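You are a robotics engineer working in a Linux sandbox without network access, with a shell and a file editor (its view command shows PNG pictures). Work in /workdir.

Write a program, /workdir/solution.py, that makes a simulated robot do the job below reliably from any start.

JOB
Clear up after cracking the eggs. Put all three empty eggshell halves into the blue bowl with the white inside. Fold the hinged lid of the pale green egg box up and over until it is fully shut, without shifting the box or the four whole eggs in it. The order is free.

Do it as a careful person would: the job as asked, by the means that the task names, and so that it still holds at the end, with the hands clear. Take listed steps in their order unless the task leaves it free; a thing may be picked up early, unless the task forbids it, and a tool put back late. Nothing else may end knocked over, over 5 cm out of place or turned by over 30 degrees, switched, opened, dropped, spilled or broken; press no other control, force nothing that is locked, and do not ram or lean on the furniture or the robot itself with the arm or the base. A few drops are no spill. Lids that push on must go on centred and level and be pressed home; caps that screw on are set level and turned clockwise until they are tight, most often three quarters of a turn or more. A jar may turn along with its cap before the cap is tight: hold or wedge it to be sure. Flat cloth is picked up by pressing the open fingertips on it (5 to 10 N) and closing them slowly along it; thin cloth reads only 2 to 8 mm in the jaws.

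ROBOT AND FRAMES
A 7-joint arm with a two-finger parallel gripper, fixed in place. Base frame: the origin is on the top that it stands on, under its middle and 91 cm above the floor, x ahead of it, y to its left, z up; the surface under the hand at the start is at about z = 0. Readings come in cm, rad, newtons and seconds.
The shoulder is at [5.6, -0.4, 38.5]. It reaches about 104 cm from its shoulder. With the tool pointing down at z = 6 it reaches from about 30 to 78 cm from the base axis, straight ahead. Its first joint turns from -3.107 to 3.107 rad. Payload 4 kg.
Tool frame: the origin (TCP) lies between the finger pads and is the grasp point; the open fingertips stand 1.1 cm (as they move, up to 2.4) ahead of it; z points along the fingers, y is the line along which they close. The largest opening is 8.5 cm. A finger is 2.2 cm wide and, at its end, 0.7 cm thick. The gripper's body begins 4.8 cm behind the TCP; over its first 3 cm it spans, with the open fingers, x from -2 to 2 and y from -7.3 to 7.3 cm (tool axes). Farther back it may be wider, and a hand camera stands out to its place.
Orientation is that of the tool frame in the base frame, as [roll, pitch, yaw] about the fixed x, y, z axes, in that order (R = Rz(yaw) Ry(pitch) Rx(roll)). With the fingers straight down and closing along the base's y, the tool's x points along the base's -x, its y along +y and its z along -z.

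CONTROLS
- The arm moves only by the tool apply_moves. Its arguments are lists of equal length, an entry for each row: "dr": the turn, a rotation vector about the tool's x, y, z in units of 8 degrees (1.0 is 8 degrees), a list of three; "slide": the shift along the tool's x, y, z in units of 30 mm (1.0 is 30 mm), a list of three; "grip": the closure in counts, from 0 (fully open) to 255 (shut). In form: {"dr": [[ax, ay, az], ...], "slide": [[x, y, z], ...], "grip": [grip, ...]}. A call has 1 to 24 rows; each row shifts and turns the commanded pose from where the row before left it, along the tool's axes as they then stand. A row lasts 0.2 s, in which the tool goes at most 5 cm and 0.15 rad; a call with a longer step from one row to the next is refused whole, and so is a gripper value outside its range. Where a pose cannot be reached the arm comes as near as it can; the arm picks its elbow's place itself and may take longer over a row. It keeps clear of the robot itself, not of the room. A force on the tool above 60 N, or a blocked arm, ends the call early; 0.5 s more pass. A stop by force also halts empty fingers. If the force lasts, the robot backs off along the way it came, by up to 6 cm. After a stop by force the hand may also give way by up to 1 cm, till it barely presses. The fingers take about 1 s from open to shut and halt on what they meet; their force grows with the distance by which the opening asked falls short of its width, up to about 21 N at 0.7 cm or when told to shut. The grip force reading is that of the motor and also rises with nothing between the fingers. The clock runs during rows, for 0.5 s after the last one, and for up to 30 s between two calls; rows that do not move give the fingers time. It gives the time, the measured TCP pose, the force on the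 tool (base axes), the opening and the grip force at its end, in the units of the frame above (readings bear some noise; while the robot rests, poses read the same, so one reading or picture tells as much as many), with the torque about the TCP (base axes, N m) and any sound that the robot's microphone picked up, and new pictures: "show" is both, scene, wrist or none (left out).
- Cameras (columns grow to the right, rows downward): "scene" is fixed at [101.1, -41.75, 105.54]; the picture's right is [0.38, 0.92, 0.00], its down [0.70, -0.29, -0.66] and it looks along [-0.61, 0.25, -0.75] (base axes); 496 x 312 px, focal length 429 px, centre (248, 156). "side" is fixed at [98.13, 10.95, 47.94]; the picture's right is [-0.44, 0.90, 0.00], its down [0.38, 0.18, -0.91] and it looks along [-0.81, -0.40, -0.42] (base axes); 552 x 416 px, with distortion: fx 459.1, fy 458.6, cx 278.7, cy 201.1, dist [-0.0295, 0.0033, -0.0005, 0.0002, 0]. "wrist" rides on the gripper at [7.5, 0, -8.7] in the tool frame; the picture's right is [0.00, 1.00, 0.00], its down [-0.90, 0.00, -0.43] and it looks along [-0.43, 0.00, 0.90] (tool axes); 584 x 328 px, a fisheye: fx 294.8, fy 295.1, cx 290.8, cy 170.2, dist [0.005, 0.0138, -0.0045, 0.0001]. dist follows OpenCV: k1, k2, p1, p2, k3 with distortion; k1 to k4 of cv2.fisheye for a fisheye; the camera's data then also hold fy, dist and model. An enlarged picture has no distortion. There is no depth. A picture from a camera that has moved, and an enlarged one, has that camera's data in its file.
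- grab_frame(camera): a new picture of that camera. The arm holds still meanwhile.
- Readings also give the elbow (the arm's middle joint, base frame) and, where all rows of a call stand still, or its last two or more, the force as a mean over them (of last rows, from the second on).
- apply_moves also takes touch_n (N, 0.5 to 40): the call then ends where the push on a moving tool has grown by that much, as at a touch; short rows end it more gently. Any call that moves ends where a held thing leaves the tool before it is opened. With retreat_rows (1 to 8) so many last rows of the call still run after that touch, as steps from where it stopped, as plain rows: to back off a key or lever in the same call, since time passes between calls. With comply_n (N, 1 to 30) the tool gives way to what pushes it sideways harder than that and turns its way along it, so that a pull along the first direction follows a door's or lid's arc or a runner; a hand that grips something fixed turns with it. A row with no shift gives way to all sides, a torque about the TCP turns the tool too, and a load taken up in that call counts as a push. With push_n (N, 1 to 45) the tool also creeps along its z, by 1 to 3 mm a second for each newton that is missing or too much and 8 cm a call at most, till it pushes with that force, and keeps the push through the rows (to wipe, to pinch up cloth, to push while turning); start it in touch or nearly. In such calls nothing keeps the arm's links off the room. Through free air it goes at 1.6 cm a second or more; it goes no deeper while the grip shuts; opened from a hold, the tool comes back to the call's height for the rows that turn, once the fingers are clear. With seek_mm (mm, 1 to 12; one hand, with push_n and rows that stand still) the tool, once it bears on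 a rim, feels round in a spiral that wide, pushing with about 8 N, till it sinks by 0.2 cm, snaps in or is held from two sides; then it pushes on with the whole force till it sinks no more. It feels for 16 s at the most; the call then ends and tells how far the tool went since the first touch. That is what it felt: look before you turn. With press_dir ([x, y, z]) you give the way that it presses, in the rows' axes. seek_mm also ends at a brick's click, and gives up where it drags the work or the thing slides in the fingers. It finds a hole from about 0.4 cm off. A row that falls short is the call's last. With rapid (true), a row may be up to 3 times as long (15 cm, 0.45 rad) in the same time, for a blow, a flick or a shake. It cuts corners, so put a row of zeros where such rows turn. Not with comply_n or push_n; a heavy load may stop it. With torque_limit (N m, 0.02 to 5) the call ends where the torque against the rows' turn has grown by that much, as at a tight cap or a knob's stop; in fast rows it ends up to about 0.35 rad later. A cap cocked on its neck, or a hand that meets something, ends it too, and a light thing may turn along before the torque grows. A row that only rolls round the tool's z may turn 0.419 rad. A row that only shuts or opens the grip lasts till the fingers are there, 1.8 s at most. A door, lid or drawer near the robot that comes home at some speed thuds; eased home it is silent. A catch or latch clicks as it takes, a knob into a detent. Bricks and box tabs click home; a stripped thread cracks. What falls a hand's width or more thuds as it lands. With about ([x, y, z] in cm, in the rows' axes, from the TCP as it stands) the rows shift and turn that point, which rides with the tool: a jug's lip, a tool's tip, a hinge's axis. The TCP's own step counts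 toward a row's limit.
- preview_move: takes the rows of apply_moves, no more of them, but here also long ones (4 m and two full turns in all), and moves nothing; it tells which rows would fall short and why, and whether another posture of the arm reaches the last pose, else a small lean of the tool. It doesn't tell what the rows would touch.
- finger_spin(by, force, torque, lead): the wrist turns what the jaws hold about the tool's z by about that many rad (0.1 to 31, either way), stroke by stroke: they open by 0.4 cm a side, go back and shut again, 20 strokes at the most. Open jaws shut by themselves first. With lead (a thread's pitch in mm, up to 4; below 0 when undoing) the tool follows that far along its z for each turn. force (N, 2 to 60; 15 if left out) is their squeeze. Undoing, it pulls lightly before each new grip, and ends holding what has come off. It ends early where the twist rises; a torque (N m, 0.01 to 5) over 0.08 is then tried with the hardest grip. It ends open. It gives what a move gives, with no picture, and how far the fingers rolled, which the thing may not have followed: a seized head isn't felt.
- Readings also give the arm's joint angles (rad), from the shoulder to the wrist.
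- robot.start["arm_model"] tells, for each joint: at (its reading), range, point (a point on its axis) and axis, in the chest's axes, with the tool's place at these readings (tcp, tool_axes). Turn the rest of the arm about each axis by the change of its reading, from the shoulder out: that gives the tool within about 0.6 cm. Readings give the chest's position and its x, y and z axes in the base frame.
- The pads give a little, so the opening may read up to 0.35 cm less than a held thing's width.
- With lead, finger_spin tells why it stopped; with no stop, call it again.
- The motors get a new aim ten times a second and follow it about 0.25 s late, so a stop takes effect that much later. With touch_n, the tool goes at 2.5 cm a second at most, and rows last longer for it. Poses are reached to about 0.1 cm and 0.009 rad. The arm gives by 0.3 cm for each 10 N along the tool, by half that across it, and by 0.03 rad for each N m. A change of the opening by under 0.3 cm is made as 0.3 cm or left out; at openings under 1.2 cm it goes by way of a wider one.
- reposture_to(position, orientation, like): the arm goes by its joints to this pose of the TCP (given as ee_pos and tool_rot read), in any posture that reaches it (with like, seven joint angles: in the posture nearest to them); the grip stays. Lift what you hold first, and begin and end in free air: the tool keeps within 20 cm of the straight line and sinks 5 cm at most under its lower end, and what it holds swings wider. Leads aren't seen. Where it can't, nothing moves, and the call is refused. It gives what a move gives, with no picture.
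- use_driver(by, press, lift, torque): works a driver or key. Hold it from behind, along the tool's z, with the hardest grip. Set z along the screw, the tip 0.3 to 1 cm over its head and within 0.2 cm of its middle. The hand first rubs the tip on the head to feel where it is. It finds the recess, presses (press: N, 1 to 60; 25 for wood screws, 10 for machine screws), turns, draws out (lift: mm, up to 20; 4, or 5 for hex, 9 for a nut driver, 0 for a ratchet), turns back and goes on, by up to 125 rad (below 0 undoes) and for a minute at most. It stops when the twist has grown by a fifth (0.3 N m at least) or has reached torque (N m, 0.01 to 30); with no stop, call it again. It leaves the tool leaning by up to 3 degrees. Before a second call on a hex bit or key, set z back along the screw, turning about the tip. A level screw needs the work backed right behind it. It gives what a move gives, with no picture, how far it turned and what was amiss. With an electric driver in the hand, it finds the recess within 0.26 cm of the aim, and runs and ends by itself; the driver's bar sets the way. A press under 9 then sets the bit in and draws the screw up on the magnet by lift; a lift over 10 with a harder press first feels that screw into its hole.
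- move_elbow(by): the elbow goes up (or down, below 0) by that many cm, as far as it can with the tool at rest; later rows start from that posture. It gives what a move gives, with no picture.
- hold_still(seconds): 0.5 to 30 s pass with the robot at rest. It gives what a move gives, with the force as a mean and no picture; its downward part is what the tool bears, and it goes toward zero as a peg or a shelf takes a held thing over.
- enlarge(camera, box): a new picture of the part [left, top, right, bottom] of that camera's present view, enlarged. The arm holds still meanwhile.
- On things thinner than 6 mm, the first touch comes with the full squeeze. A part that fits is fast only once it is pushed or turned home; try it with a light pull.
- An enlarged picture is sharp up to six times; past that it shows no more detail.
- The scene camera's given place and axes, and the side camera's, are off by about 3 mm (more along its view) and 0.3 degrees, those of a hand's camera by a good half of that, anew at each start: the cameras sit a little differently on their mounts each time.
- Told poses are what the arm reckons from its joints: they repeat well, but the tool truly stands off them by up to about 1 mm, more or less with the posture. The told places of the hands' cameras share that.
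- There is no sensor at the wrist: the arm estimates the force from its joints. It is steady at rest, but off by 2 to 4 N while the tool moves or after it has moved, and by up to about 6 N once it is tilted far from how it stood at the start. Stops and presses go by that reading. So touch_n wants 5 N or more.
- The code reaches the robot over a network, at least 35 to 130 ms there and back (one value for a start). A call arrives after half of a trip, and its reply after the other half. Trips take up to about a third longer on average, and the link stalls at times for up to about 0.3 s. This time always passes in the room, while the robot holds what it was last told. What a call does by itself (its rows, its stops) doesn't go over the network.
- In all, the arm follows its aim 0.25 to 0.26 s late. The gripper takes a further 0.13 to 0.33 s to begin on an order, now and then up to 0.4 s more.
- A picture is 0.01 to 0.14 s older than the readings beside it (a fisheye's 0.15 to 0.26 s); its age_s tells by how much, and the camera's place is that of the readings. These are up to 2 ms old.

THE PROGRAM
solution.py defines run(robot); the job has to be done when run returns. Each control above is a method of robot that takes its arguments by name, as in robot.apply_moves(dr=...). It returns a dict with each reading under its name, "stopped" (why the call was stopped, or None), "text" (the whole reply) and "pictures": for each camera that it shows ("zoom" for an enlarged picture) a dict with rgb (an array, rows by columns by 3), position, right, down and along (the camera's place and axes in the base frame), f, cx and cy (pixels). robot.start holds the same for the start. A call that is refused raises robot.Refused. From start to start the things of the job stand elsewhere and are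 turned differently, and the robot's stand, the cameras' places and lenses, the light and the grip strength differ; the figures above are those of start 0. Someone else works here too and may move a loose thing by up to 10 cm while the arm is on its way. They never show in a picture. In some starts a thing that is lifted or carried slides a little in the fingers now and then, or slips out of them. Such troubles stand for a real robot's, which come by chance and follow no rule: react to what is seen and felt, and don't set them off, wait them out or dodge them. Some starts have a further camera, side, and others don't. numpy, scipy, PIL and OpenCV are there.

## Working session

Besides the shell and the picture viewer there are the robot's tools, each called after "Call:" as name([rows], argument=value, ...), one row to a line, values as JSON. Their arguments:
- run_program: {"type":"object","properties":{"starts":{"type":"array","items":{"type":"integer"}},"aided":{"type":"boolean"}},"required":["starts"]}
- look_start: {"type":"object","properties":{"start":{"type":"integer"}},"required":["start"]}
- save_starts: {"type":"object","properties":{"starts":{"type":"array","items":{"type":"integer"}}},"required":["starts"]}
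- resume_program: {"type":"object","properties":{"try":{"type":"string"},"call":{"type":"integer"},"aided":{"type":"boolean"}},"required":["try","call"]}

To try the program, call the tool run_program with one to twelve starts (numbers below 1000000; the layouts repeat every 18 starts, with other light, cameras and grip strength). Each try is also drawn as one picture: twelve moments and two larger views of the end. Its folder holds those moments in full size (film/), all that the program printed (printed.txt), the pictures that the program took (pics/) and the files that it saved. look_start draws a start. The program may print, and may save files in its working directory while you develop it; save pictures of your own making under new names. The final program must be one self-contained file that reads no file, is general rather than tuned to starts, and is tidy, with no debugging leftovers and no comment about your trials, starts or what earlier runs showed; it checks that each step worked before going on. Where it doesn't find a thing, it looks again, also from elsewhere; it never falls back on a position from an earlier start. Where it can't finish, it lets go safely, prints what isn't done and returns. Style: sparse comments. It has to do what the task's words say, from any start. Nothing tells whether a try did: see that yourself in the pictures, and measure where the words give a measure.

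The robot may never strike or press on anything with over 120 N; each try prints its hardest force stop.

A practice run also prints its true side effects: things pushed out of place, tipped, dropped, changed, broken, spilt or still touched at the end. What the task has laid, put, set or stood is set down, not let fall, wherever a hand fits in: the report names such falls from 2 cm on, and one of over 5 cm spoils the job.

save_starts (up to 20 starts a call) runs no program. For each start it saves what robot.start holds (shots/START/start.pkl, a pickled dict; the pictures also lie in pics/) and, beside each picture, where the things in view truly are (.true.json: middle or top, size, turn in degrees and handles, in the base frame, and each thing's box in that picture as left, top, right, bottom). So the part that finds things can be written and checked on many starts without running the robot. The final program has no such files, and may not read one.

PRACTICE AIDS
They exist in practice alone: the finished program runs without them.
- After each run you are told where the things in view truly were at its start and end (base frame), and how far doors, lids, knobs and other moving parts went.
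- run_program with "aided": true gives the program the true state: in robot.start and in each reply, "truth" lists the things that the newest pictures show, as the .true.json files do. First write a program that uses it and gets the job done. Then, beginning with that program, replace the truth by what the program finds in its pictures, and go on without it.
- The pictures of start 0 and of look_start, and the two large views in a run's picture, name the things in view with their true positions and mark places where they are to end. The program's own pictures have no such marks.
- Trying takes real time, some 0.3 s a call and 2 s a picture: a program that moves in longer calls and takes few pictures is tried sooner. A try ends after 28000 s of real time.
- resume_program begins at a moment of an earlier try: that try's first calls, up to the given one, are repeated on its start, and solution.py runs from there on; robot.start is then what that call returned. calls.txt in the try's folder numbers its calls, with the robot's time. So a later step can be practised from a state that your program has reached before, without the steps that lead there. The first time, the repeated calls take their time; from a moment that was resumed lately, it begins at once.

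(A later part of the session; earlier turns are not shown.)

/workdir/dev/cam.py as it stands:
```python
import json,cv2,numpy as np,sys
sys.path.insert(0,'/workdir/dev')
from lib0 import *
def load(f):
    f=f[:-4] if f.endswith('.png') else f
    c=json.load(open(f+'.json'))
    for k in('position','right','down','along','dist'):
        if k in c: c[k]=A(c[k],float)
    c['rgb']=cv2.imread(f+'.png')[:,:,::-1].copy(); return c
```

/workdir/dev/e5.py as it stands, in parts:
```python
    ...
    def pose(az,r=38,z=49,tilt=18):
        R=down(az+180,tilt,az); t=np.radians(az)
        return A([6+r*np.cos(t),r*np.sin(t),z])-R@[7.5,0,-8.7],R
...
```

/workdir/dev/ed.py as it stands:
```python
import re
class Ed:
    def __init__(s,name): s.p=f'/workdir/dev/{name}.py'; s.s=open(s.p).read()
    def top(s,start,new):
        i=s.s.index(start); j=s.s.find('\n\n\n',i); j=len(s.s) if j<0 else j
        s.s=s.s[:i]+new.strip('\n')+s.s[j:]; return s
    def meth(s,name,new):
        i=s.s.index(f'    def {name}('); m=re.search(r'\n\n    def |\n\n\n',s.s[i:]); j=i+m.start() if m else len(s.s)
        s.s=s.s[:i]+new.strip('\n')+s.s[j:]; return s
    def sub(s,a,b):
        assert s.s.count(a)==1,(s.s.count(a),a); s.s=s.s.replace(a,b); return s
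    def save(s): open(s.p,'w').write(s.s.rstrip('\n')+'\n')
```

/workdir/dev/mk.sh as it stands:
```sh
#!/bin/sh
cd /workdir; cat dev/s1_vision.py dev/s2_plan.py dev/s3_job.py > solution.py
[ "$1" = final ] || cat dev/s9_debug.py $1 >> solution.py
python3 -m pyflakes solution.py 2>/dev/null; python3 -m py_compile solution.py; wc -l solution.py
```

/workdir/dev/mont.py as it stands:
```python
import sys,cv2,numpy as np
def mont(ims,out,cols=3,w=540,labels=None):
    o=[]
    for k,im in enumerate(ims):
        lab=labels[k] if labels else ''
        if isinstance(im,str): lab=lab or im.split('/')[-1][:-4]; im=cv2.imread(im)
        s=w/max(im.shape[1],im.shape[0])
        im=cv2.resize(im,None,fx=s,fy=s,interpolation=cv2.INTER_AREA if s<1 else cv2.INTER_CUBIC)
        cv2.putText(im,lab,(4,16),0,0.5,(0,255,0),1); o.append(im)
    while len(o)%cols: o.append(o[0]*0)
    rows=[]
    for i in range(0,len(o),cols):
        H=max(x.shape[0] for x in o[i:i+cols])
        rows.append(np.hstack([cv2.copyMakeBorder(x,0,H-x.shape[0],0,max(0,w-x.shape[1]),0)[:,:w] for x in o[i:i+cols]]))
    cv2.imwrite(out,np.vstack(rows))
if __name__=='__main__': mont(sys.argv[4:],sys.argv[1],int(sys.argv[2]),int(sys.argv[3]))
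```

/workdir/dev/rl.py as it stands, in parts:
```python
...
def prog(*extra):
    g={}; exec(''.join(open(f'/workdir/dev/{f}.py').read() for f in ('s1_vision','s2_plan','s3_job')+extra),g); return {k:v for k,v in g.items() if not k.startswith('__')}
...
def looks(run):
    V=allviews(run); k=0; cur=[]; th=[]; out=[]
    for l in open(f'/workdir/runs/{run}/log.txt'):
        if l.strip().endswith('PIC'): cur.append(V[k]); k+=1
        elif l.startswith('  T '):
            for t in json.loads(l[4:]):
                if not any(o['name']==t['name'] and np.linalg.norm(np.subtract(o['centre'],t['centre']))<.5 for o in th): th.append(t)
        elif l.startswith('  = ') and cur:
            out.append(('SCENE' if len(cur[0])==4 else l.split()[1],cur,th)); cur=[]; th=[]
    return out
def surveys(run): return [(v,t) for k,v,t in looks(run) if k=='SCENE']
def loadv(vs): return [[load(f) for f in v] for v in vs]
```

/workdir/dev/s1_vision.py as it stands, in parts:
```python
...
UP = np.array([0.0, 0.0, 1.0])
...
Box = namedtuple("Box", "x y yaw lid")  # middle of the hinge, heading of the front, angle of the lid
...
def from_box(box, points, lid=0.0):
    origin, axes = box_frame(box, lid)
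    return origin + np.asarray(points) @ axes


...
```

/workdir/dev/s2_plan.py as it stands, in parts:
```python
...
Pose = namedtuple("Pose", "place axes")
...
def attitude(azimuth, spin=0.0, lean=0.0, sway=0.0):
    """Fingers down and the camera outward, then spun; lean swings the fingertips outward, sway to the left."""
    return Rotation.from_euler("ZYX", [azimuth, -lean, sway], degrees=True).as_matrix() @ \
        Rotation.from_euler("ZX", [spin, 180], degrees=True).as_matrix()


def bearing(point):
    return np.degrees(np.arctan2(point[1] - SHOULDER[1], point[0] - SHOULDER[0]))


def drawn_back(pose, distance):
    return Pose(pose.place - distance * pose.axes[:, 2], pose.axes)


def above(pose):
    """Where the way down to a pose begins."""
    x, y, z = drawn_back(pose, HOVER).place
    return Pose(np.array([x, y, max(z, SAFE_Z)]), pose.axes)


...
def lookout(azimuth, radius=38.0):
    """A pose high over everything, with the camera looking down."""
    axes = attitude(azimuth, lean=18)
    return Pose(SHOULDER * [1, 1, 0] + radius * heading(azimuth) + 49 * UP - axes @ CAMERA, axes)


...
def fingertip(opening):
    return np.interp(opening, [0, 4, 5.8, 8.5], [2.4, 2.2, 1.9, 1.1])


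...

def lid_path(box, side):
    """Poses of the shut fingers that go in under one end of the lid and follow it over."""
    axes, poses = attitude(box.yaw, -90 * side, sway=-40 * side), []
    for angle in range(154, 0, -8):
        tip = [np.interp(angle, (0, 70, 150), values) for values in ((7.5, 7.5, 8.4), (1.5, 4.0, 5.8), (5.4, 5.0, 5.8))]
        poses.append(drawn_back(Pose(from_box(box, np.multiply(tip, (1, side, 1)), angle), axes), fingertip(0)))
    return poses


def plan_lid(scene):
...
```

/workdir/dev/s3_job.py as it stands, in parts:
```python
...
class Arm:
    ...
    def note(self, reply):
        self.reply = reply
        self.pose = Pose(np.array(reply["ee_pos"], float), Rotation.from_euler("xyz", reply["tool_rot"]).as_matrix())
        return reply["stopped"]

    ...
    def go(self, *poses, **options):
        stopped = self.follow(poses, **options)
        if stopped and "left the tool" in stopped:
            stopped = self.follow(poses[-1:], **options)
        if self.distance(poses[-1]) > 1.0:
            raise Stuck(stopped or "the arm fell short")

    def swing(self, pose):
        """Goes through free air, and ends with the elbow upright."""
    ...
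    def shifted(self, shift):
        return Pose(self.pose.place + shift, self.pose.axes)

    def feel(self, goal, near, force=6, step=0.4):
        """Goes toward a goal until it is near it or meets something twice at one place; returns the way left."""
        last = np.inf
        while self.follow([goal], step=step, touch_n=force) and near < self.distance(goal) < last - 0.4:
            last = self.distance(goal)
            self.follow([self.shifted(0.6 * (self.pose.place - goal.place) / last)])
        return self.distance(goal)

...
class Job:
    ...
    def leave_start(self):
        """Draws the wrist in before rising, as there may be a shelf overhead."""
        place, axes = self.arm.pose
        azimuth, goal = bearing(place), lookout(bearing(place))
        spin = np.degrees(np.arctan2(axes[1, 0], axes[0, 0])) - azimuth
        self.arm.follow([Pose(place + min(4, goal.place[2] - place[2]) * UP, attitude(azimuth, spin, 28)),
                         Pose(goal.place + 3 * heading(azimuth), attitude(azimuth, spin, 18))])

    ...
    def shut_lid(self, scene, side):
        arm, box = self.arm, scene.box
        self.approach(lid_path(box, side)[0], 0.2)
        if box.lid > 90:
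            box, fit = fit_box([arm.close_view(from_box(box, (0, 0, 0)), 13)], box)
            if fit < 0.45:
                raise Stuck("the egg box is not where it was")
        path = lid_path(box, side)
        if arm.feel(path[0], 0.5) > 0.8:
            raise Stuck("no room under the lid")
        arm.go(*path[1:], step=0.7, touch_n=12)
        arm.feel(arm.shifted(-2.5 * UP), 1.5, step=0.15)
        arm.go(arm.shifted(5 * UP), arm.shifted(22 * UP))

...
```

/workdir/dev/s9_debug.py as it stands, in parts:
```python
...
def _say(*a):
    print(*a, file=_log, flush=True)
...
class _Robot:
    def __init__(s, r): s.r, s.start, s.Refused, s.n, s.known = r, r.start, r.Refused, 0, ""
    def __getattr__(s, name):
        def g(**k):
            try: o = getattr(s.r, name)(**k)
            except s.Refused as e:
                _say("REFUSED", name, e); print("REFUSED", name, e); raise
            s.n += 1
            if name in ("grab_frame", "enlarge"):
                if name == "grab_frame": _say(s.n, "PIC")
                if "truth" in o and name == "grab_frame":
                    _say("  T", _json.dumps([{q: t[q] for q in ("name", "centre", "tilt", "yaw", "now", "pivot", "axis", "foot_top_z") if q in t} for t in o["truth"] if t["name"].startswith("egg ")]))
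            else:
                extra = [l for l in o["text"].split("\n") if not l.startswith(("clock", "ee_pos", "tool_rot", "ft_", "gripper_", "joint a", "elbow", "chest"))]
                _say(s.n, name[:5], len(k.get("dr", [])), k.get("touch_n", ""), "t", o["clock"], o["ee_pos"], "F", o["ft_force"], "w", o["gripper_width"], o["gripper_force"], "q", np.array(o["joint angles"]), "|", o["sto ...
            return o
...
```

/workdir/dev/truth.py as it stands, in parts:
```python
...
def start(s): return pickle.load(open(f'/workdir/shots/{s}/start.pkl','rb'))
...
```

```bash
cd /workdir; python3 dev/mont.py dev/v.png 4 440 $(ls runs/009_start0/pics/*zoom.png); head -4 runs/009_start0/log.txt | cut -c1-250; head -4 runs/009_start35/log.txt | cut -c1-250
```

```text
1 apply 6  t 1.8 [30.73, -26.9, 38.42] F [0.9, 0.2, 1.8] w 8.53 0.1 q [-0.78 -0.05  0.05  2.04  0.01  0.83 -2.32] |  ["joints allow a turn about the tool's z of: [0.698, -5.411]"]
2 repos 0  t 9.2 [28.71, -24.68, 38.41] F [-1.9, -0.1, 1.0] w 8.53 0.0 q [-0.79 -0.12  0.04  2.1   0.    0.85  0.  ] |  
3 repos 0  t 10.6 [33.8, -18.74, 38.38] F [-1.0, 2.4, 1.0] w 8.53 0.0 q [-0.58 -0.12  0.01  2.1   0.01  0.85  0.  ] |  
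4 apply 1  t 11.4 [33.79, -18.73, 38.4] F [-1.1, 2.2, 0.8] w 8.53 0.1 q [-0.58 -0.12  0.01  2.1   0.    0.85  0.01] |  ['mean force: [-1.05, 2.2, 0.83]', "joints allow a turn about the tool's z of: [3.142, -3.142]"]
1 apply 8  t 2.2 [39.55, 14.5, 38.41] F [-1.2, 1.5, 1.0] w 8.53 0.1 q [-0.49 -0.04 -0.84  2.01 -0.07  0.84  2.82] |  ["joints allow a turn about the tool's z of: [5.76, -0.175]"]
2 repos 0  t 11.0 [36.84, 13.34, 38.37] F [0.3, 1.9, -0.1] w 8.53 0.0 q [ 0.37 -0.12 -0.03  2.09 -0.01  0.85  0.01] |  
3 repos 0  t 14.2 [33.84, -18.82, 38.4] F [-1.6, 2.3, 1.5] w 8.53 0.0 q [-0.55 -0.12  0.04  2.1   0.    0.84  0.  ] |  
4 apply 1  t 15.0 [33.85, -18.79, 38.41] F [-1.6, 2.3, 1.4] w 8.53 0.1 q [-0.55 -0.12  0.04  2.1   0.01  0.84  0.  ] |  ['mean force: [-1.62, 2.32, 1.42]', "joints allow a turn about the tool's z of: [3.142, -3.142]"]
```

View /workdir/dev/v.png

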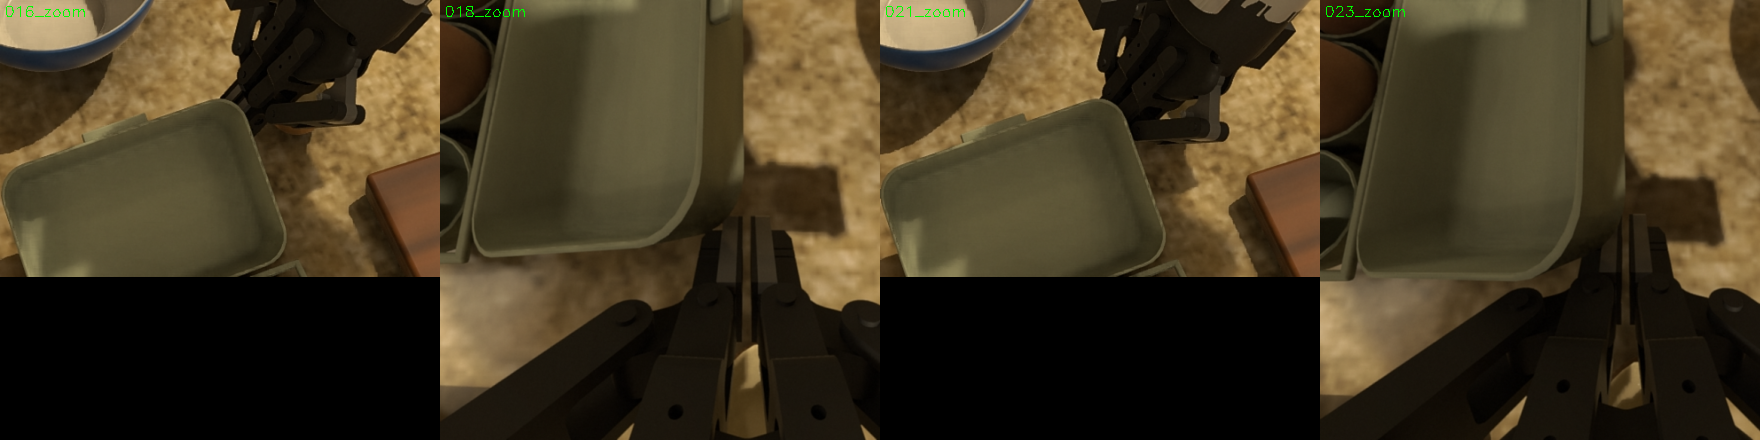

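```bash
cd /workdir && cat > dev/e6.py <<'E'


def run(robot):
    robot=_Robot(robot); job=Job(robot); arm=job.arm
    def T(n): return [t for t in arm.reply['truth'] if t['name']==n][0]
    k=int(np.argmin([np.linalg.norm(np.subtract(robot.start['ee_pos'],p)) for p in ([34.27,-30.7,36.91],[51.27,-18.1,36.77],[49.65,-3.22,37.72],[46.16,-28.59,35.35],[53.58,-8.84,28.87],[50.62,-7.64,36.06])]))
    tilt,tip,lean=[(45,(8.3,6.3,5.6),(0,0,0)),(45,(8.3,6.3,5.6),(0,-20,20)),(50,(7.6,6.0,5.2),(0,0,0)),(42,(8.3,6.0,5.6),(0,20,20)),(45,(9.0,5.6,5.6),(0,0,0)),(35,(8.3,6.8,5.6),(0,0,0))][k]
    job.leave_start(); arm.swing(lookout(bearing(arm.pose.place)))
    arm.note(robot.apply_moves(dr=[[0,0,0]],slide=[[0,0,0]],grip=[250],show='wrist')); arm.grip=250
    L=T('egg box lid'); box=Box(*L['pivot'][:2],np.degrees(np.arctan2(-L['axis'][1],-L['axis'][0]))-90,150)
    A=list(range(155,20,-10))
    path=[drawn_back(Pose(from_box(box,tip,a),attitude(box.yaw,-90,np.interp(a,(70,110,150),lean),-tilt)),2.4) for a in A]
    arm.swing(above(path[0])); arm.go(drawn_back(path[0],4)); out=[]
    def say(tag):
        L=T('egg box lid'); out.append(f"{tag}:{L['now']:.0f}/{L['axis'][0]:.2f}")
    arm.go(path[0],step=0.4); say('in')
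    for a,p in list(zip(A,path))[1:]:
        arm.go(p,step=0.7); say(a)
    print('VAR',k,tilt,tip,lean,*out,T('egg box lid')['pivot'])
E
dev/mk.sh dev/e6.py
```

```text
760 solution.py
```

Call:
run_program(starts=[0,2,3,5,8,11], aided=true)

```text
start 0: the program ran to its end; ended at 39 s after 19 calls; force stops 0; side effects: none; picture: runs/010_start0/film.png
truly, at the start (base frame, cm): egg shell middle [53.5, -2.9, 3.7], turned 89.0 degrees; egg bowl middle [21.1, -23.4, 3.4], turned 89.0 degrees; egg shell middle [17.5, -12.2, 1.3], turned 98.0 degrees; egg shell middle [34.7, -11.6, 1.4], turned -18.0 degrees; egg box lid middle [39.9, -24.0, 4.1], turned to 150.0 degrees (shut 0.0, open 150.0); cane syrup bottle flip lid middle [20.5, -42.0, 17.1], turned to -0.0 degrees (shut 0.0, open 150.0); measuring jug middle [34.0, -45.0, 7.3], turned 20.0 degrees; cane syrup bottle middle [20.5, -42.0, 8.3], turned -100.0 degrees; egg middle [48.5, -29.1, 3.2], turned 144.0 degrees; egg middle [48.5, -24.0, 3.1], turned -95.0 degrees; dial middle [52.0, -42.0, 4.8], turned to 0.0 degrees (shut 0.0, open 355.0); egg middle [53.5, -29.0, 3.1], turned 85.0 degrees; kitchen roll middle [24.0, -59.0, 11.5], turned 180.0 degrees; egg middle [53.5, -24.0, 3.2], turned -155.0 degrees; egg box middle [51.0, -24.0, 1.7], turned 90.0 degrees; kitchen timer middle [52.0, -42.0, 1.7], turned -150.0 degrees
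truly, at the end (base frame, cm): egg shell middle [53.5, -2.9, 3.7], turned 89.0 degrees; egg bowl middle [21.1, -23.4, 3.4], turned 89.0 degrees; egg shell middle [17.5, -12.2, 1.3], turned 98.0 degrees; egg shell middle [34.7, -11.6, 1.4], turned -18.0 degrees; egg box lid middle [50.9, -24.0, 6.1], turned to 2.2 degrees (shut 0.0, open 150.0); egg middle [48.5, -24.0, 3.1], turned -95.0 degrees; egg middle [53.5, -24.0, 3.2], turned -155.0 degrees; egg box middle [51.0, -24.0, 1.7], turned 90.0 degrees; egg middle [48.5, -29.1, 3.2], turned 143.0 degrees; egg middle [53.5, -29.0, 3.1], turned 85.0 degrees; cutting board middle [51.5, 3.8, 1.1], turned 178.0 degrees; waffle iron plug middle [76.5, -14.7, 6.2], turned -180.0 degrees; dial middle [52.0, -42.0, 4.8], turned to 0.0 degrees (shut 0.0, open 355.0); dishcloth middle [49.8, 10.1, 2.8], its own corners [[57.8, 17.1, 2.5], [42.8, 17.8, 2.5], [42.4, 17.2, 3.1], [57.5, 16.9, 3.1]], 53% lying open; kitchen timer middle [52.0, -42.0, 1.7], turned -150.0 degrees; waffle iron cord middle [69.3, 7.5, 0.5]
truly, parts that move: egg box lid turns from 0 (shut) to 150 (open) degrees: 150 at the start, 2.2 to 150 on the way, 2.2 at the end; cane syrup bottle flip lid turns from 0 (shut) to 150 (open) degrees: -0 at the start, -0 to -0 on the way, -0 at the end; dial turns from 0 (shut) to 355 (open) degrees: 0 at the start, 0 to 0 on the way, 0 at the end; waffle iron lid turns from 0 (shut) to 122 (open) degrees: 122 at the start, 122 to 122 on the way, 122 at the end
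VAR 0 45 (8.3, 6.3, 5.6) (0, 0, 0) in:150/0.00 145:144/0.00 135:135/0.00 125:126/0.00 115:116/0.00 105:107/0.00 95:99/0.00 85:89/0.00 75:81/0.00 65:71/0.00 55:63/0.00 45:53/0.00 35:43/0.00 25:11/0.00 [45.7, -24.0, 3.5]

start 2: the program crashed; ended at 22 s after 5 calls; force stops 0; side effects: none; picture: runs/010_start2/film.png
truly, at the start (base frame, cm): egg shell middle [51.9, -6.5, 3.7], turned 122.0 degrees; egg bowl middle [20.3, -23.3, 3.4], turned -40.0 degrees; egg shell middle [24.2, 0.2, 1.3], turned -128.0 degrees; egg shell middle [35.5, -5.7, 1.4], turned -57.0 degrees; egg box lid middle [39.8, -24.0, 4.1], turned to 150.0 degrees (shut 0.0, open 150.0); egg middle [53.5, -24.0, 3.2], turned -155.0 degrees; egg middle [48.5, -24.0, 3.1], turned -95.0 degrees; egg middle [48.5, -29.1, 3.2], turned 144.0 degrees; egg middle [53.4, -29.1, 3.1], turned 85.0 degrees; egg box middle [51.0, -24.0, 1.7], turned 90.0 degrees; waffle iron plug middle [76.5, -14.7, 6.2], turned 180.0 degrees; dial middle [52.0, -42.0, 4.8], turned to 0.0 degrees (shut 0.0, open 355.0); cutting board middle [51.5, 3.8, 1.1], turned 178.0 degrees; kitchen timer middle [52.0, -42.0, 1.7], turned -150.0 degrees; waffle iron lid middle [55.0, 21.5, 19.5], turned to 122.0 degrees (shut 0.0, open 122.0); cane syrup bottle flip lid middle [20.4, -42.0, 17.1], turned to -0.0 degrees (shut 0.0, open 150.0)
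truly, at the end (base frame, cm): egg shell middle [51.9, -6.5, 3.7], turned 122.0 degrees; egg bowl middle [20.3, -23.3, 3.4], turned -40.0 degrees; egg shell middle [24.2, 0.2, 1.3], turned -128.0 degrees; egg shell middle [35.5, -5.7, 1.4], turned -57.0 degrees; egg box lid middle [39.8, -24.0, 4.1], turned to 150.0 degrees (shut 0.0, open 150.0); egg middle [48.5, -24.0, 3.1], turned -95.0 degrees; egg box middle [51.0, -24.0, 1.7], turned 90.0 degrees; cutting board middle [51.5, 3.8, 1.1], turned 178.0 degrees; egg middle [48.5, -29.1, 3.2], turned 144.0 degrees; egg middle [53.5, -24.0, 3.2], turned -155.0 degrees; dishcloth middle [49.8, 10.1, 2.8], its own corners [[57.8, 17.1, 2.5], [42.8, 17.8, 2.5], [42.4, 17.2, 3.1], [57.5, 16.9, 3.1]], 53% lying open; egg middle [53.4, -29.1, 3.1], turned 85.0 degrees; cane syrup bottle flip lid middle [20.4, -42.0, 17.1], turned to -0.0 degrees (shut 0.0, open 150.0); cane syrup bottle middle [20.5, -42.0, 8.3], turned -100.0 degrees; batter ladle middle [20.3, 23.5, 3.0], turned -90.0 degrees; measuring jug middle [34.0, -45.0, 7.3], turned 20.0 degrees
truly, parts that move: egg box lid turns from 0 (shut) to 150 (open) degrees: 150 at the start, 150 to 150 on the way, 150 at the end; dial turns from 0 (shut) to 355 (open) degrees: 0 at the start, 0 to 0 on the way, 0 at the end; waffle iron lid turns from 0 (shut) to 122 (open) degrees: 122 at the start, 122 to 122 on the way, 122 at the end; cane syrup bottle flip lid turns from 0 (shut) to 150 (open) degrees: -0 at the start, -0 to -0 on the way, -0 at the end
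Traceback (most recent call last):
  File "solution.py", line 754, in run
    arm.swing(above(path[0])); arm.go(drawn_back(path[0],4)); out=[]
                               ~~~~~~^^^^^^^^^^^^^^^^^^^^^^^
  File "solution.py", line 529, in go
    raise Stuck(stopped or "the arm fell short")
<run_path>.Stuck: the arm fell short

start 3: the program ran to its end; ended at 42 s after 19 calls; force stops 0; side effects: none; picture: runs/010_start3/film.png
truly, at the start (base frame, cm): egg shell middle [43.8, -4.4, 3.7], turned -118.0 degrees; egg bowl middle [15.1, -23.3, 3.4], turned -137.0 degrees; egg shell middle [17.6, 3.5, 1.3], turned 4.0 degrees; egg shell middle [16.1, -5.3, 1.4], turned -83.0 degrees; egg box lid middle [39.8, -24.0, 4.1], turned to 150.0 degrees (shut 0.0, open 150.0); waffle iron lid middle [55.0, 21.5, 19.5], turned to 122.0 degrees (shut 0.0, open 122.0); cutting board middle [51.5, 3.8, 1.1], turned 178.0 degrees; dishcloth middle [49.8, 10.1, 2.8], its own corners [[57.8, 17.1, 2.5], [42.8, 17.8, 2.5], [42.4, 17.2, 3.1], [57.5, 16.9, 3.1]], 53% lying open; egg middle [48.5, -24.0, 3.1], turned -95.0 degrees; egg middle [53.5, -24.0, 3.2], turned -155.0 degrees; egg box middle [51.0, -24.0, 1.7], turned 90.0 degrees; waffle iron plug middle [76.5, -14.7, 6.2], turned 180.0 degrees; egg middle [48.5, -29.1, 3.2], turned 144.0 degrees; waffle iron cord middle [69.3, 7.4, 0.5]; egg middle [53.4, -29.1, 3.1], turned 85.0 degrees
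truly, at the end (base frame, cm): egg shell middle [43.8, -4.4, 3.7], turned -118.0 degrees; egg bowl middle [15.1, -23.3, 3.4], turned -137.0 degrees; egg shell middle [17.6, 3.5, 1.3], turned 4.0 degrees; egg shell middle [16.1, -5.3, 1.4], turned -83.0 degrees; egg box lid middle [51.0, -24.0, 5.9], turned to -0.0 degrees (shut 0.0, open 150.0); egg middle [48.5, -24.0, 3.1], turned -96.0 degrees; egg middle [53.5, -24.0, 3.2], turned -155.0 degrees; egg box middle [51.0, -24.0, 1.7], turned 90.0 degrees; egg middle [48.5, -29.1, 3.2], turned 143.0 degrees; egg middle [53.4, -29.1, 3.1], turned 84.0 degrees; cutting board middle [51.5, 3.8, 1.1], turned 178.0 degrees; waffle iron plug middle [76.5, -14.7, 6.2], turned 180.0 degrees; dial middle [52.0, -42.0, 4.8], turned to 0.0 degrees (shut 0.0, open 355.0); dishcloth middle [49.8, 10.1, 2.8], its own corners [[57.8, 17.1, 2.5], [42.8, 17.8, 2.5], [42.4, 17.2, 3.1], [57.5, 16.9, 3.1]], 53% lying open; kitchen timer middle [52.0, -42.0, 1.7], turned -150.0 degrees; waffle iron cord middle [69.3, 7.4, 0.5]
truly, parts that move: egg box lid turns from 0 (shut) to 150 (open) degrees: 150 at the start, -0 to 150 on the way, -0 at the end; waffle iron lid turns from 0 (shut) to 122 (open) degrees: 122 at the start, 122 to 122 on the way, 122 at the end; cane syrup bottle flip lid turns from 0 (shut) to 150 (open) degrees: -0 at the start, -0 to -0 on the way, -0 at the end; dial turns from 0 (shut) to 355 (open) degrees: 0 at the start, 0 to 0 on the way, 0 at the end
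VAR 2 50 (7.6, 6.0, 5.2) (0, 0, 0) in:150/0.00 145:142/0.00 135:132/0.00 125:122/0.00 115:113/0.00 105:104/0.00 95:96/0.00 85:87/0.00 75:78/0.00 65:69/0.00 55:59/0.00 45:50/0.00 35:39/0.00 25:-0/0.00 [45.7, -24.0, 3.5]

start 5: the program crashed; ended at 16 s after 5 calls; force stops 0; side effects: none; picture: runs/010_start5/film.png
truly, at the start (base frame, cm): egg shell middle [48.4, -1.8, 3.7], turned 148.0 degrees; egg bowl middle [19.4, -23.7, 3.4], turned -161.0 degrees; egg shell middle [22.8, -9.9, 1.3], turned 59.0 degrees; egg shell middle [16.8, -2.5, 1.4], turned -150.0 degrees; egg box lid middle [39.8, -24.0, 4.1], turned to 150.0 degrees (shut 0.0, open 150.0); egg middle [48.5, -29.1, 3.2], turned 144.0 degrees; egg middle [48.5, -24.0, 3.1], turned -95.0 degrees; egg middle [53.4, -29.1, 3.1], turned 85.0 degrees; egg middle [53.5, -24.0, 3.2], turned -155.0 degrees; dial middle [52.0, -42.0, 4.8], turned to 0.0 degrees (shut 0.0, open 355.0); cane syrup bottle flip lid middle [20.4, -42.0, 17.1], turned to -0.0 degrees (shut 0.0, open 150.0); egg box middle [51.0, -24.0, 1.7], turned 90.0 degrees; measuring jug middle [34.0, -45.0, 7.3], turned 20.0 degrees; kitchen timer middle [52.0, -42.0, 1.7], turned -150.0 degrees; cane syrup bottle middle [20.5, -42.0, 8.3], turned -100.0 degrees; lid middle [49.0, -60.0, 9.5], turned -170.0 degrees
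truly, at the end (base frame, cm): egg shell middle [48.4, -1.8, 3.7], turned 148.0 degrees; egg bowl middle [19.4, -23.7, 3.4], turned -161.0 degrees; egg shell middle [22.8, -9.9, 1.3], turned 59.0 degrees; egg shell middle [16.8, -2.5, 1.4], turned -150.0 degrees; egg box lid middle [39.8, -24.0, 4.1], turned to 150.0 degrees (shut 0.0, open 150.0); egg middle [48.5, -24.0, 3.1], turned -95.0 degrees; cane syrup bottle flip lid middle [20.4, -42.0, 17.1], turned to -0.0 degrees (shut 0.0, open 150.0); egg middle [48.5, -29.1, 3.2], turned 144.0 degrees; egg box middle [51.0, -24.0, 1.7], turned 90.0 degrees; egg middle [53.5, -24.0, 3.2], turned -155.0 degrees; egg middle [53.4, -29.1, 3.1], turned 85.0 degrees; cane syrup bottle middle [20.5, -42.0, 8.3], turned -100.0 degrees; cutting board middle [51.5, 3.8, 1.1], turned 178.0 degrees; measuring jug middle [34.0, -45.0, 7.3], turned 20.0 degrees; dishcloth middle [49.8, 10.1, 2.8], its own corners [[57.8, 17.1, 2.5], [42.8, 17.8, 2.5], [42.4, 17.2, 3.1], [57.5, 16.9, 3.1]], 53% lying open; dial middle [52.0, -42.0, 4.8], turned to 0.0 degrees (shut 0.0, open 355.0)
truly, parts that move: egg box lid turns from 0 (shut) to 150 (open) degrees: 150 at the start, 150 to 150 on the way, 150 at the end; dial turns from 0 (shut) to 355 (open) degrees: 0 at the start, 0 to 0 on the way, 0 at the end; cane syrup bottle flip lid turns from 0 (shut) to 150 (open) degrees: -0 at the start, -0 to -0 on the way, -0 at the end
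REFUSED reposture_to it found no way there; nothing moved
Traceback (most recent call last):
  File "solution.py", line 754, in run
    arm.swing(above(path[0])); arm.go(drawn_back(path[0],4)); out=[]
    ~~~~~~~~~^^^^^^^^^^^^^^^^
  File "solution.py", line 539, in swing
    raise Stuck(self.reply["stopped"] or "the arm fell short")
<run_path>.Stuck: the arm fell short

start 8: the program ran to its end; ended at 41 s after 19 calls; force stops 0; side effects: none; picture: runs/010_start8/film.png
truly, at the start (base frame, cm): egg shell middle [45.2, -2.6, 3.7], turned -117.0 degrees; egg bowl middle [22.9, -23.3, 3.4], turned 28.0 degrees; egg shell middle [24.5, 1.9, 1.3], turned -112.0 degrees; egg shell middle [19.9, -5.5, 1.4], turned -69.0 degrees; egg box lid middle [39.8, -24.0, 4.1], turned to 150.0 degrees (shut 0.0, open 150.0); egg middle [53.5, -24.0, 3.2], turned -155.0 degrees; egg middle [48.5, -24.0, 3.1], turned -95.0 degrees; cutting board middle [51.5, 3.8, 1.1], turned 178.0 degrees; egg box middle [51.0, -24.0, 1.7], turned 90.0 degrees; waffle iron lid middle [55.0, 21.5, 19.5], turned to 122.0 degrees (shut 0.0, open 122.0); dishcloth middle [49.8, 10.1, 2.8], its own corners [[57.8, 17.1, 2.5], [42.8, 17.8, 2.5], [42.4, 17.2, 3.1], [57.5, 16.9, 3.1]], 53% lying open; waffle iron plug middle [76.5, -14.7, 6.2], turned 180.0 degrees; egg middle [53.4, -29.1, 3.1], turned 85.0 degrees; egg middle [48.5, -29.1, 3.2], turned 144.0 degrees; waffle iron cord middle [69.3, 7.4, 0.5]; dial middle [52.0, -42.0, 4.8], turned to 0.0 degrees (shut 0.0, open 355.0)
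truly, at the end (base frame, cm): egg shell middle [45.2, -2.6, 3.7], turned -117.0 degrees; egg bowl middle [22.9, -23.3, 3.4], turned 28.0 degrees; egg shell middle [24.5, 1.9, 1.3], turned -112.0 degrees; egg shell middle [19.9, -5.5, 1.4], turned -69.0 degrees; egg box lid middle [51.0, -24.0, 5.9], turned to -0.0 degrees (shut 0.0, open 150.0); egg middle [53.5, -24.0, 3.2], turned -155.0 degrees; egg middle [48.5, -24.1, 3.1], turned -95.0 degrees; egg box middle [51.0, -24.0, 1.7], turned 90.0 degrees; egg middle [53.5, -29.1, 3.1], turned 85.0 degrees; egg middle [48.5, -29.1, 3.2], turned 144.0 degrees; cutting board middle [51.5, 3.8, 1.1], turned 178.0 degrees; waffle iron plug middle [76.5, -14.7, 6.2], turned 180.0 degrees; dial middle [52.0, -42.0, 4.8], turned to 0.0 degrees (shut 0.0, open 355.0); kitchen timer middle [52.0, -42.0, 1.7], turned -150.0 degrees; dishcloth middle [49.8, 10.1, 2.8], its own corners [[57.8, 17.1, 2.5], [42.8, 17.8, 2.5], [42.4, 17.2, 3.1], [57.5, 16.9, 3.1]], 53% lying open; waffle iron cord middle [69.3, 7.4, 0.5]
truly, parts that move: egg box lid turns from 0 (shut) to 150 (open) degrees: 150 at the start, -0 to 150 on the way, -0 at the end; waffle iron lid turns from 0 (shut) to 122 (open) degrees: 122 at the start, 122 to 122 on the way, 122 at the end; dial turns from 0 (shut) to 355 (open) degrees: 0 at the start, 0 to 0 on the way, 0 at the end; cane syrup bottle flip lid turns from 0 (shut) to 150 (open) degrees: -0 at the start, -0 to -0 on the way, -0 at the end
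VAR 4 45 (9.0, 5.6, 5.6) (0, 0, 0) in:150/0.01 145:141/0.01 135:132/0.01 125:123/0.01 115:115/0.01 105:107/0.01 95:98/0.01 85:88/0.01 75:79/0.01 65:71/0.01 55:61/0.01 45:51/0.01 35:41/0.01 25:-0/0.01 [45.7, -24.1, 3.5]

start 11: the program ran to its end; ended at 42 s after 19 calls; force stops 0; side effects: none; picture: runs/010_start11/film.png
truly, at the start (base frame, cm): egg shell middle [45.8, -7.7, 3.7], turned 129.0 degrees; egg bowl middle [25.1, -21.3, 3.4], turned 6.0 degrees; egg shell middle [32.2, -8.5, 1.3], turned -108.0 degrees; egg shell middle [20.4, 1.5, 1.4], turned 144.0 degrees; egg box lid middle [39.8, -24.0, 4.1], turned to 150.0 degrees (shut 0.0, open 150.0); waffle iron lid middle [55.0, 21.5, 19.5], turned to 122.0 degrees (shut 0.0, open 122.0); cutting board middle [51.5, 3.8, 1.1], turned 178.0 degrees; egg middle [48.5, -24.0, 3.1], turned -95.0 degrees; egg middle [53.5, -24.0, 3.2], turned -155.0 degrees; dishcloth middle [49.8, 10.1, 2.8], its own corners [[57.8, 17.1, 2.5], [42.8, 17.8, 2.5], [42.4, 17.2, 3.1], [57.5, 16.9, 3.1]], 53% lying open; egg box middle [51.0, -24.0, 1.7], turned 90.0 degrees; egg middle [48.5, -29.1, 3.2], turned 144.0 degrees; egg middle [53.4, -29.1, 3.1], turned 85.0 degrees; waffle iron plug middle [76.5, -14.7, 6.2], turned 180.0 degrees; waffle iron cord middle [69.3, 7.4, 0.5]
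truly, at the end (base frame, cm): egg shell middle [45.8, -7.7, 3.7], turned 129.0 degrees; egg bowl middle [25.1, -21.3, 3.4], turned 6.0 degrees; egg shell middle [32.2, -8.5, 1.3], turned -108.0 degrees; egg shell middle [20.4, 1.5, 1.4], turned 144.0 degrees; egg box lid middle [49.7, -24.2, 7.7], turned to 20.6 degrees (shut 0.0, open 150.0); egg middle [53.3, -24.0, 3.2], turned -153.0 degrees; egg middle [48.4, -24.2, 3.1], turned -93.0 degrees; egg box middle [50.8, -24.1, 1.7], turned 92.0 degrees; egg middle [53.5, -29.1, 3.1], turned 87.0 degrees; egg middle [48.5, -29.3, 3.2], turned 145.0 degrees; cutting board middle [51.5, 3.8, 1.1], turned 178.0 degrees; waffle iron plug middle [76.5, -14.7, 6.2], turned 180.0 degrees; dial middle [52.0, -42.0, 4.8], turned to 0.0 degrees (shut 0.0, open 355.0); dishcloth middle [49.8, 10.1, 2.8], its own corners [[57.8, 17.1, 2.5], [42.8, 17.8, 2.5], [42.4, 17.2, 3.1], [57.5, 16.9, 3.1]], 53% lying open; kitchen timer middle [52.0, -42.0, 1.7], turned -150.0 degrees; waffle iron cord middle [69.3, 7.4, 0.5]
truly, parts that move: egg box lid turns from 0 (shut) to 150 (open) degrees: 150 at the start, 20.6 to 150 on the way, 20.6 at the end; waffle iron lid turns from 0 (shut) to 122 (open) degrees: 122 at the start, 122 to 122 on the way, 122 at the end; cane syrup bottle flip lid turns from 0 (shut) to 150 (open) degrees: -0 at the start, -0 to -0 on the way, -0 at the end; dial turns from 0 (shut) to 355 (open) degrees: 0 at the start, 0 to 0 on the way, 0 at the end
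VAR 5 35 (8.3, 6.8, 5.6) (0, 0, 0) in:150/0.00 145:146/0.00 135:136/0.01 125:127/0.02 115:118/0.02 105:109/0.03 95:100/0.03 85:91/0.03 75:81/0.03 65:72/0.03 55:63/0.03 45:53/0.03 35:45/0.04 25:24/0.04 [45.5, -24.3, 3.5]
```

```bash
cd /workdir
cd dev && python3 - <<'E'
from ed import Ed
Ed('s2_plan').top('def lid_path(','''
def lid_path(box, side):
    """Poses of the shut fingers that go in under one end of the lid and follow it over."""
    axes, poses = attitude(box.yaw, -90 * side, sway=-46 * side), []
    for angle in range(155, 0, -10):
        tip = (8.1, side * min(6.2, angle / 14), 5.4)
        poses.append(drawn_back(Pose(from_box(box, tip, angle), axes), fingertip(0)))
    return poses
''').save()
Ed('s3_job').sub("arm.feel(arm.shifted(-2.5 * UP), 1.5, step=0.15)","arm.feel(arm.shifted(-3.0 * UP), 1.6, step=0.2)").save()
Ed('s9_debug').sub('''            return o
        return g
_run''','''            now = [(t["name"], np.array(t["centre"]), t.get("tilt", t.get("now"))) for t in o.get("truth", []) if t["name"].startswith("egg ")]
            for nm, c, tl in now:
                if not any(a == nm and np.abs(b - c).max() < 0.25 for a, b, _ in s.known): _say("    ~", nm, c, tl)
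            s.known = now + [k for k in s.known if not any(k[0] == a and np.abs(k[1] - b).max() < 3 for a, b, _ in now)][:20]
            return o
        return g
_run''').sub('r.Refused, 0, ""','r.Refused, 0, []').sub('"elbow", "chest"))]','"elbow", "chest", "joints allow", "mean force"))]').save()
E
cd ..; dev/mk.sh
```

```text
745 solution.py
```

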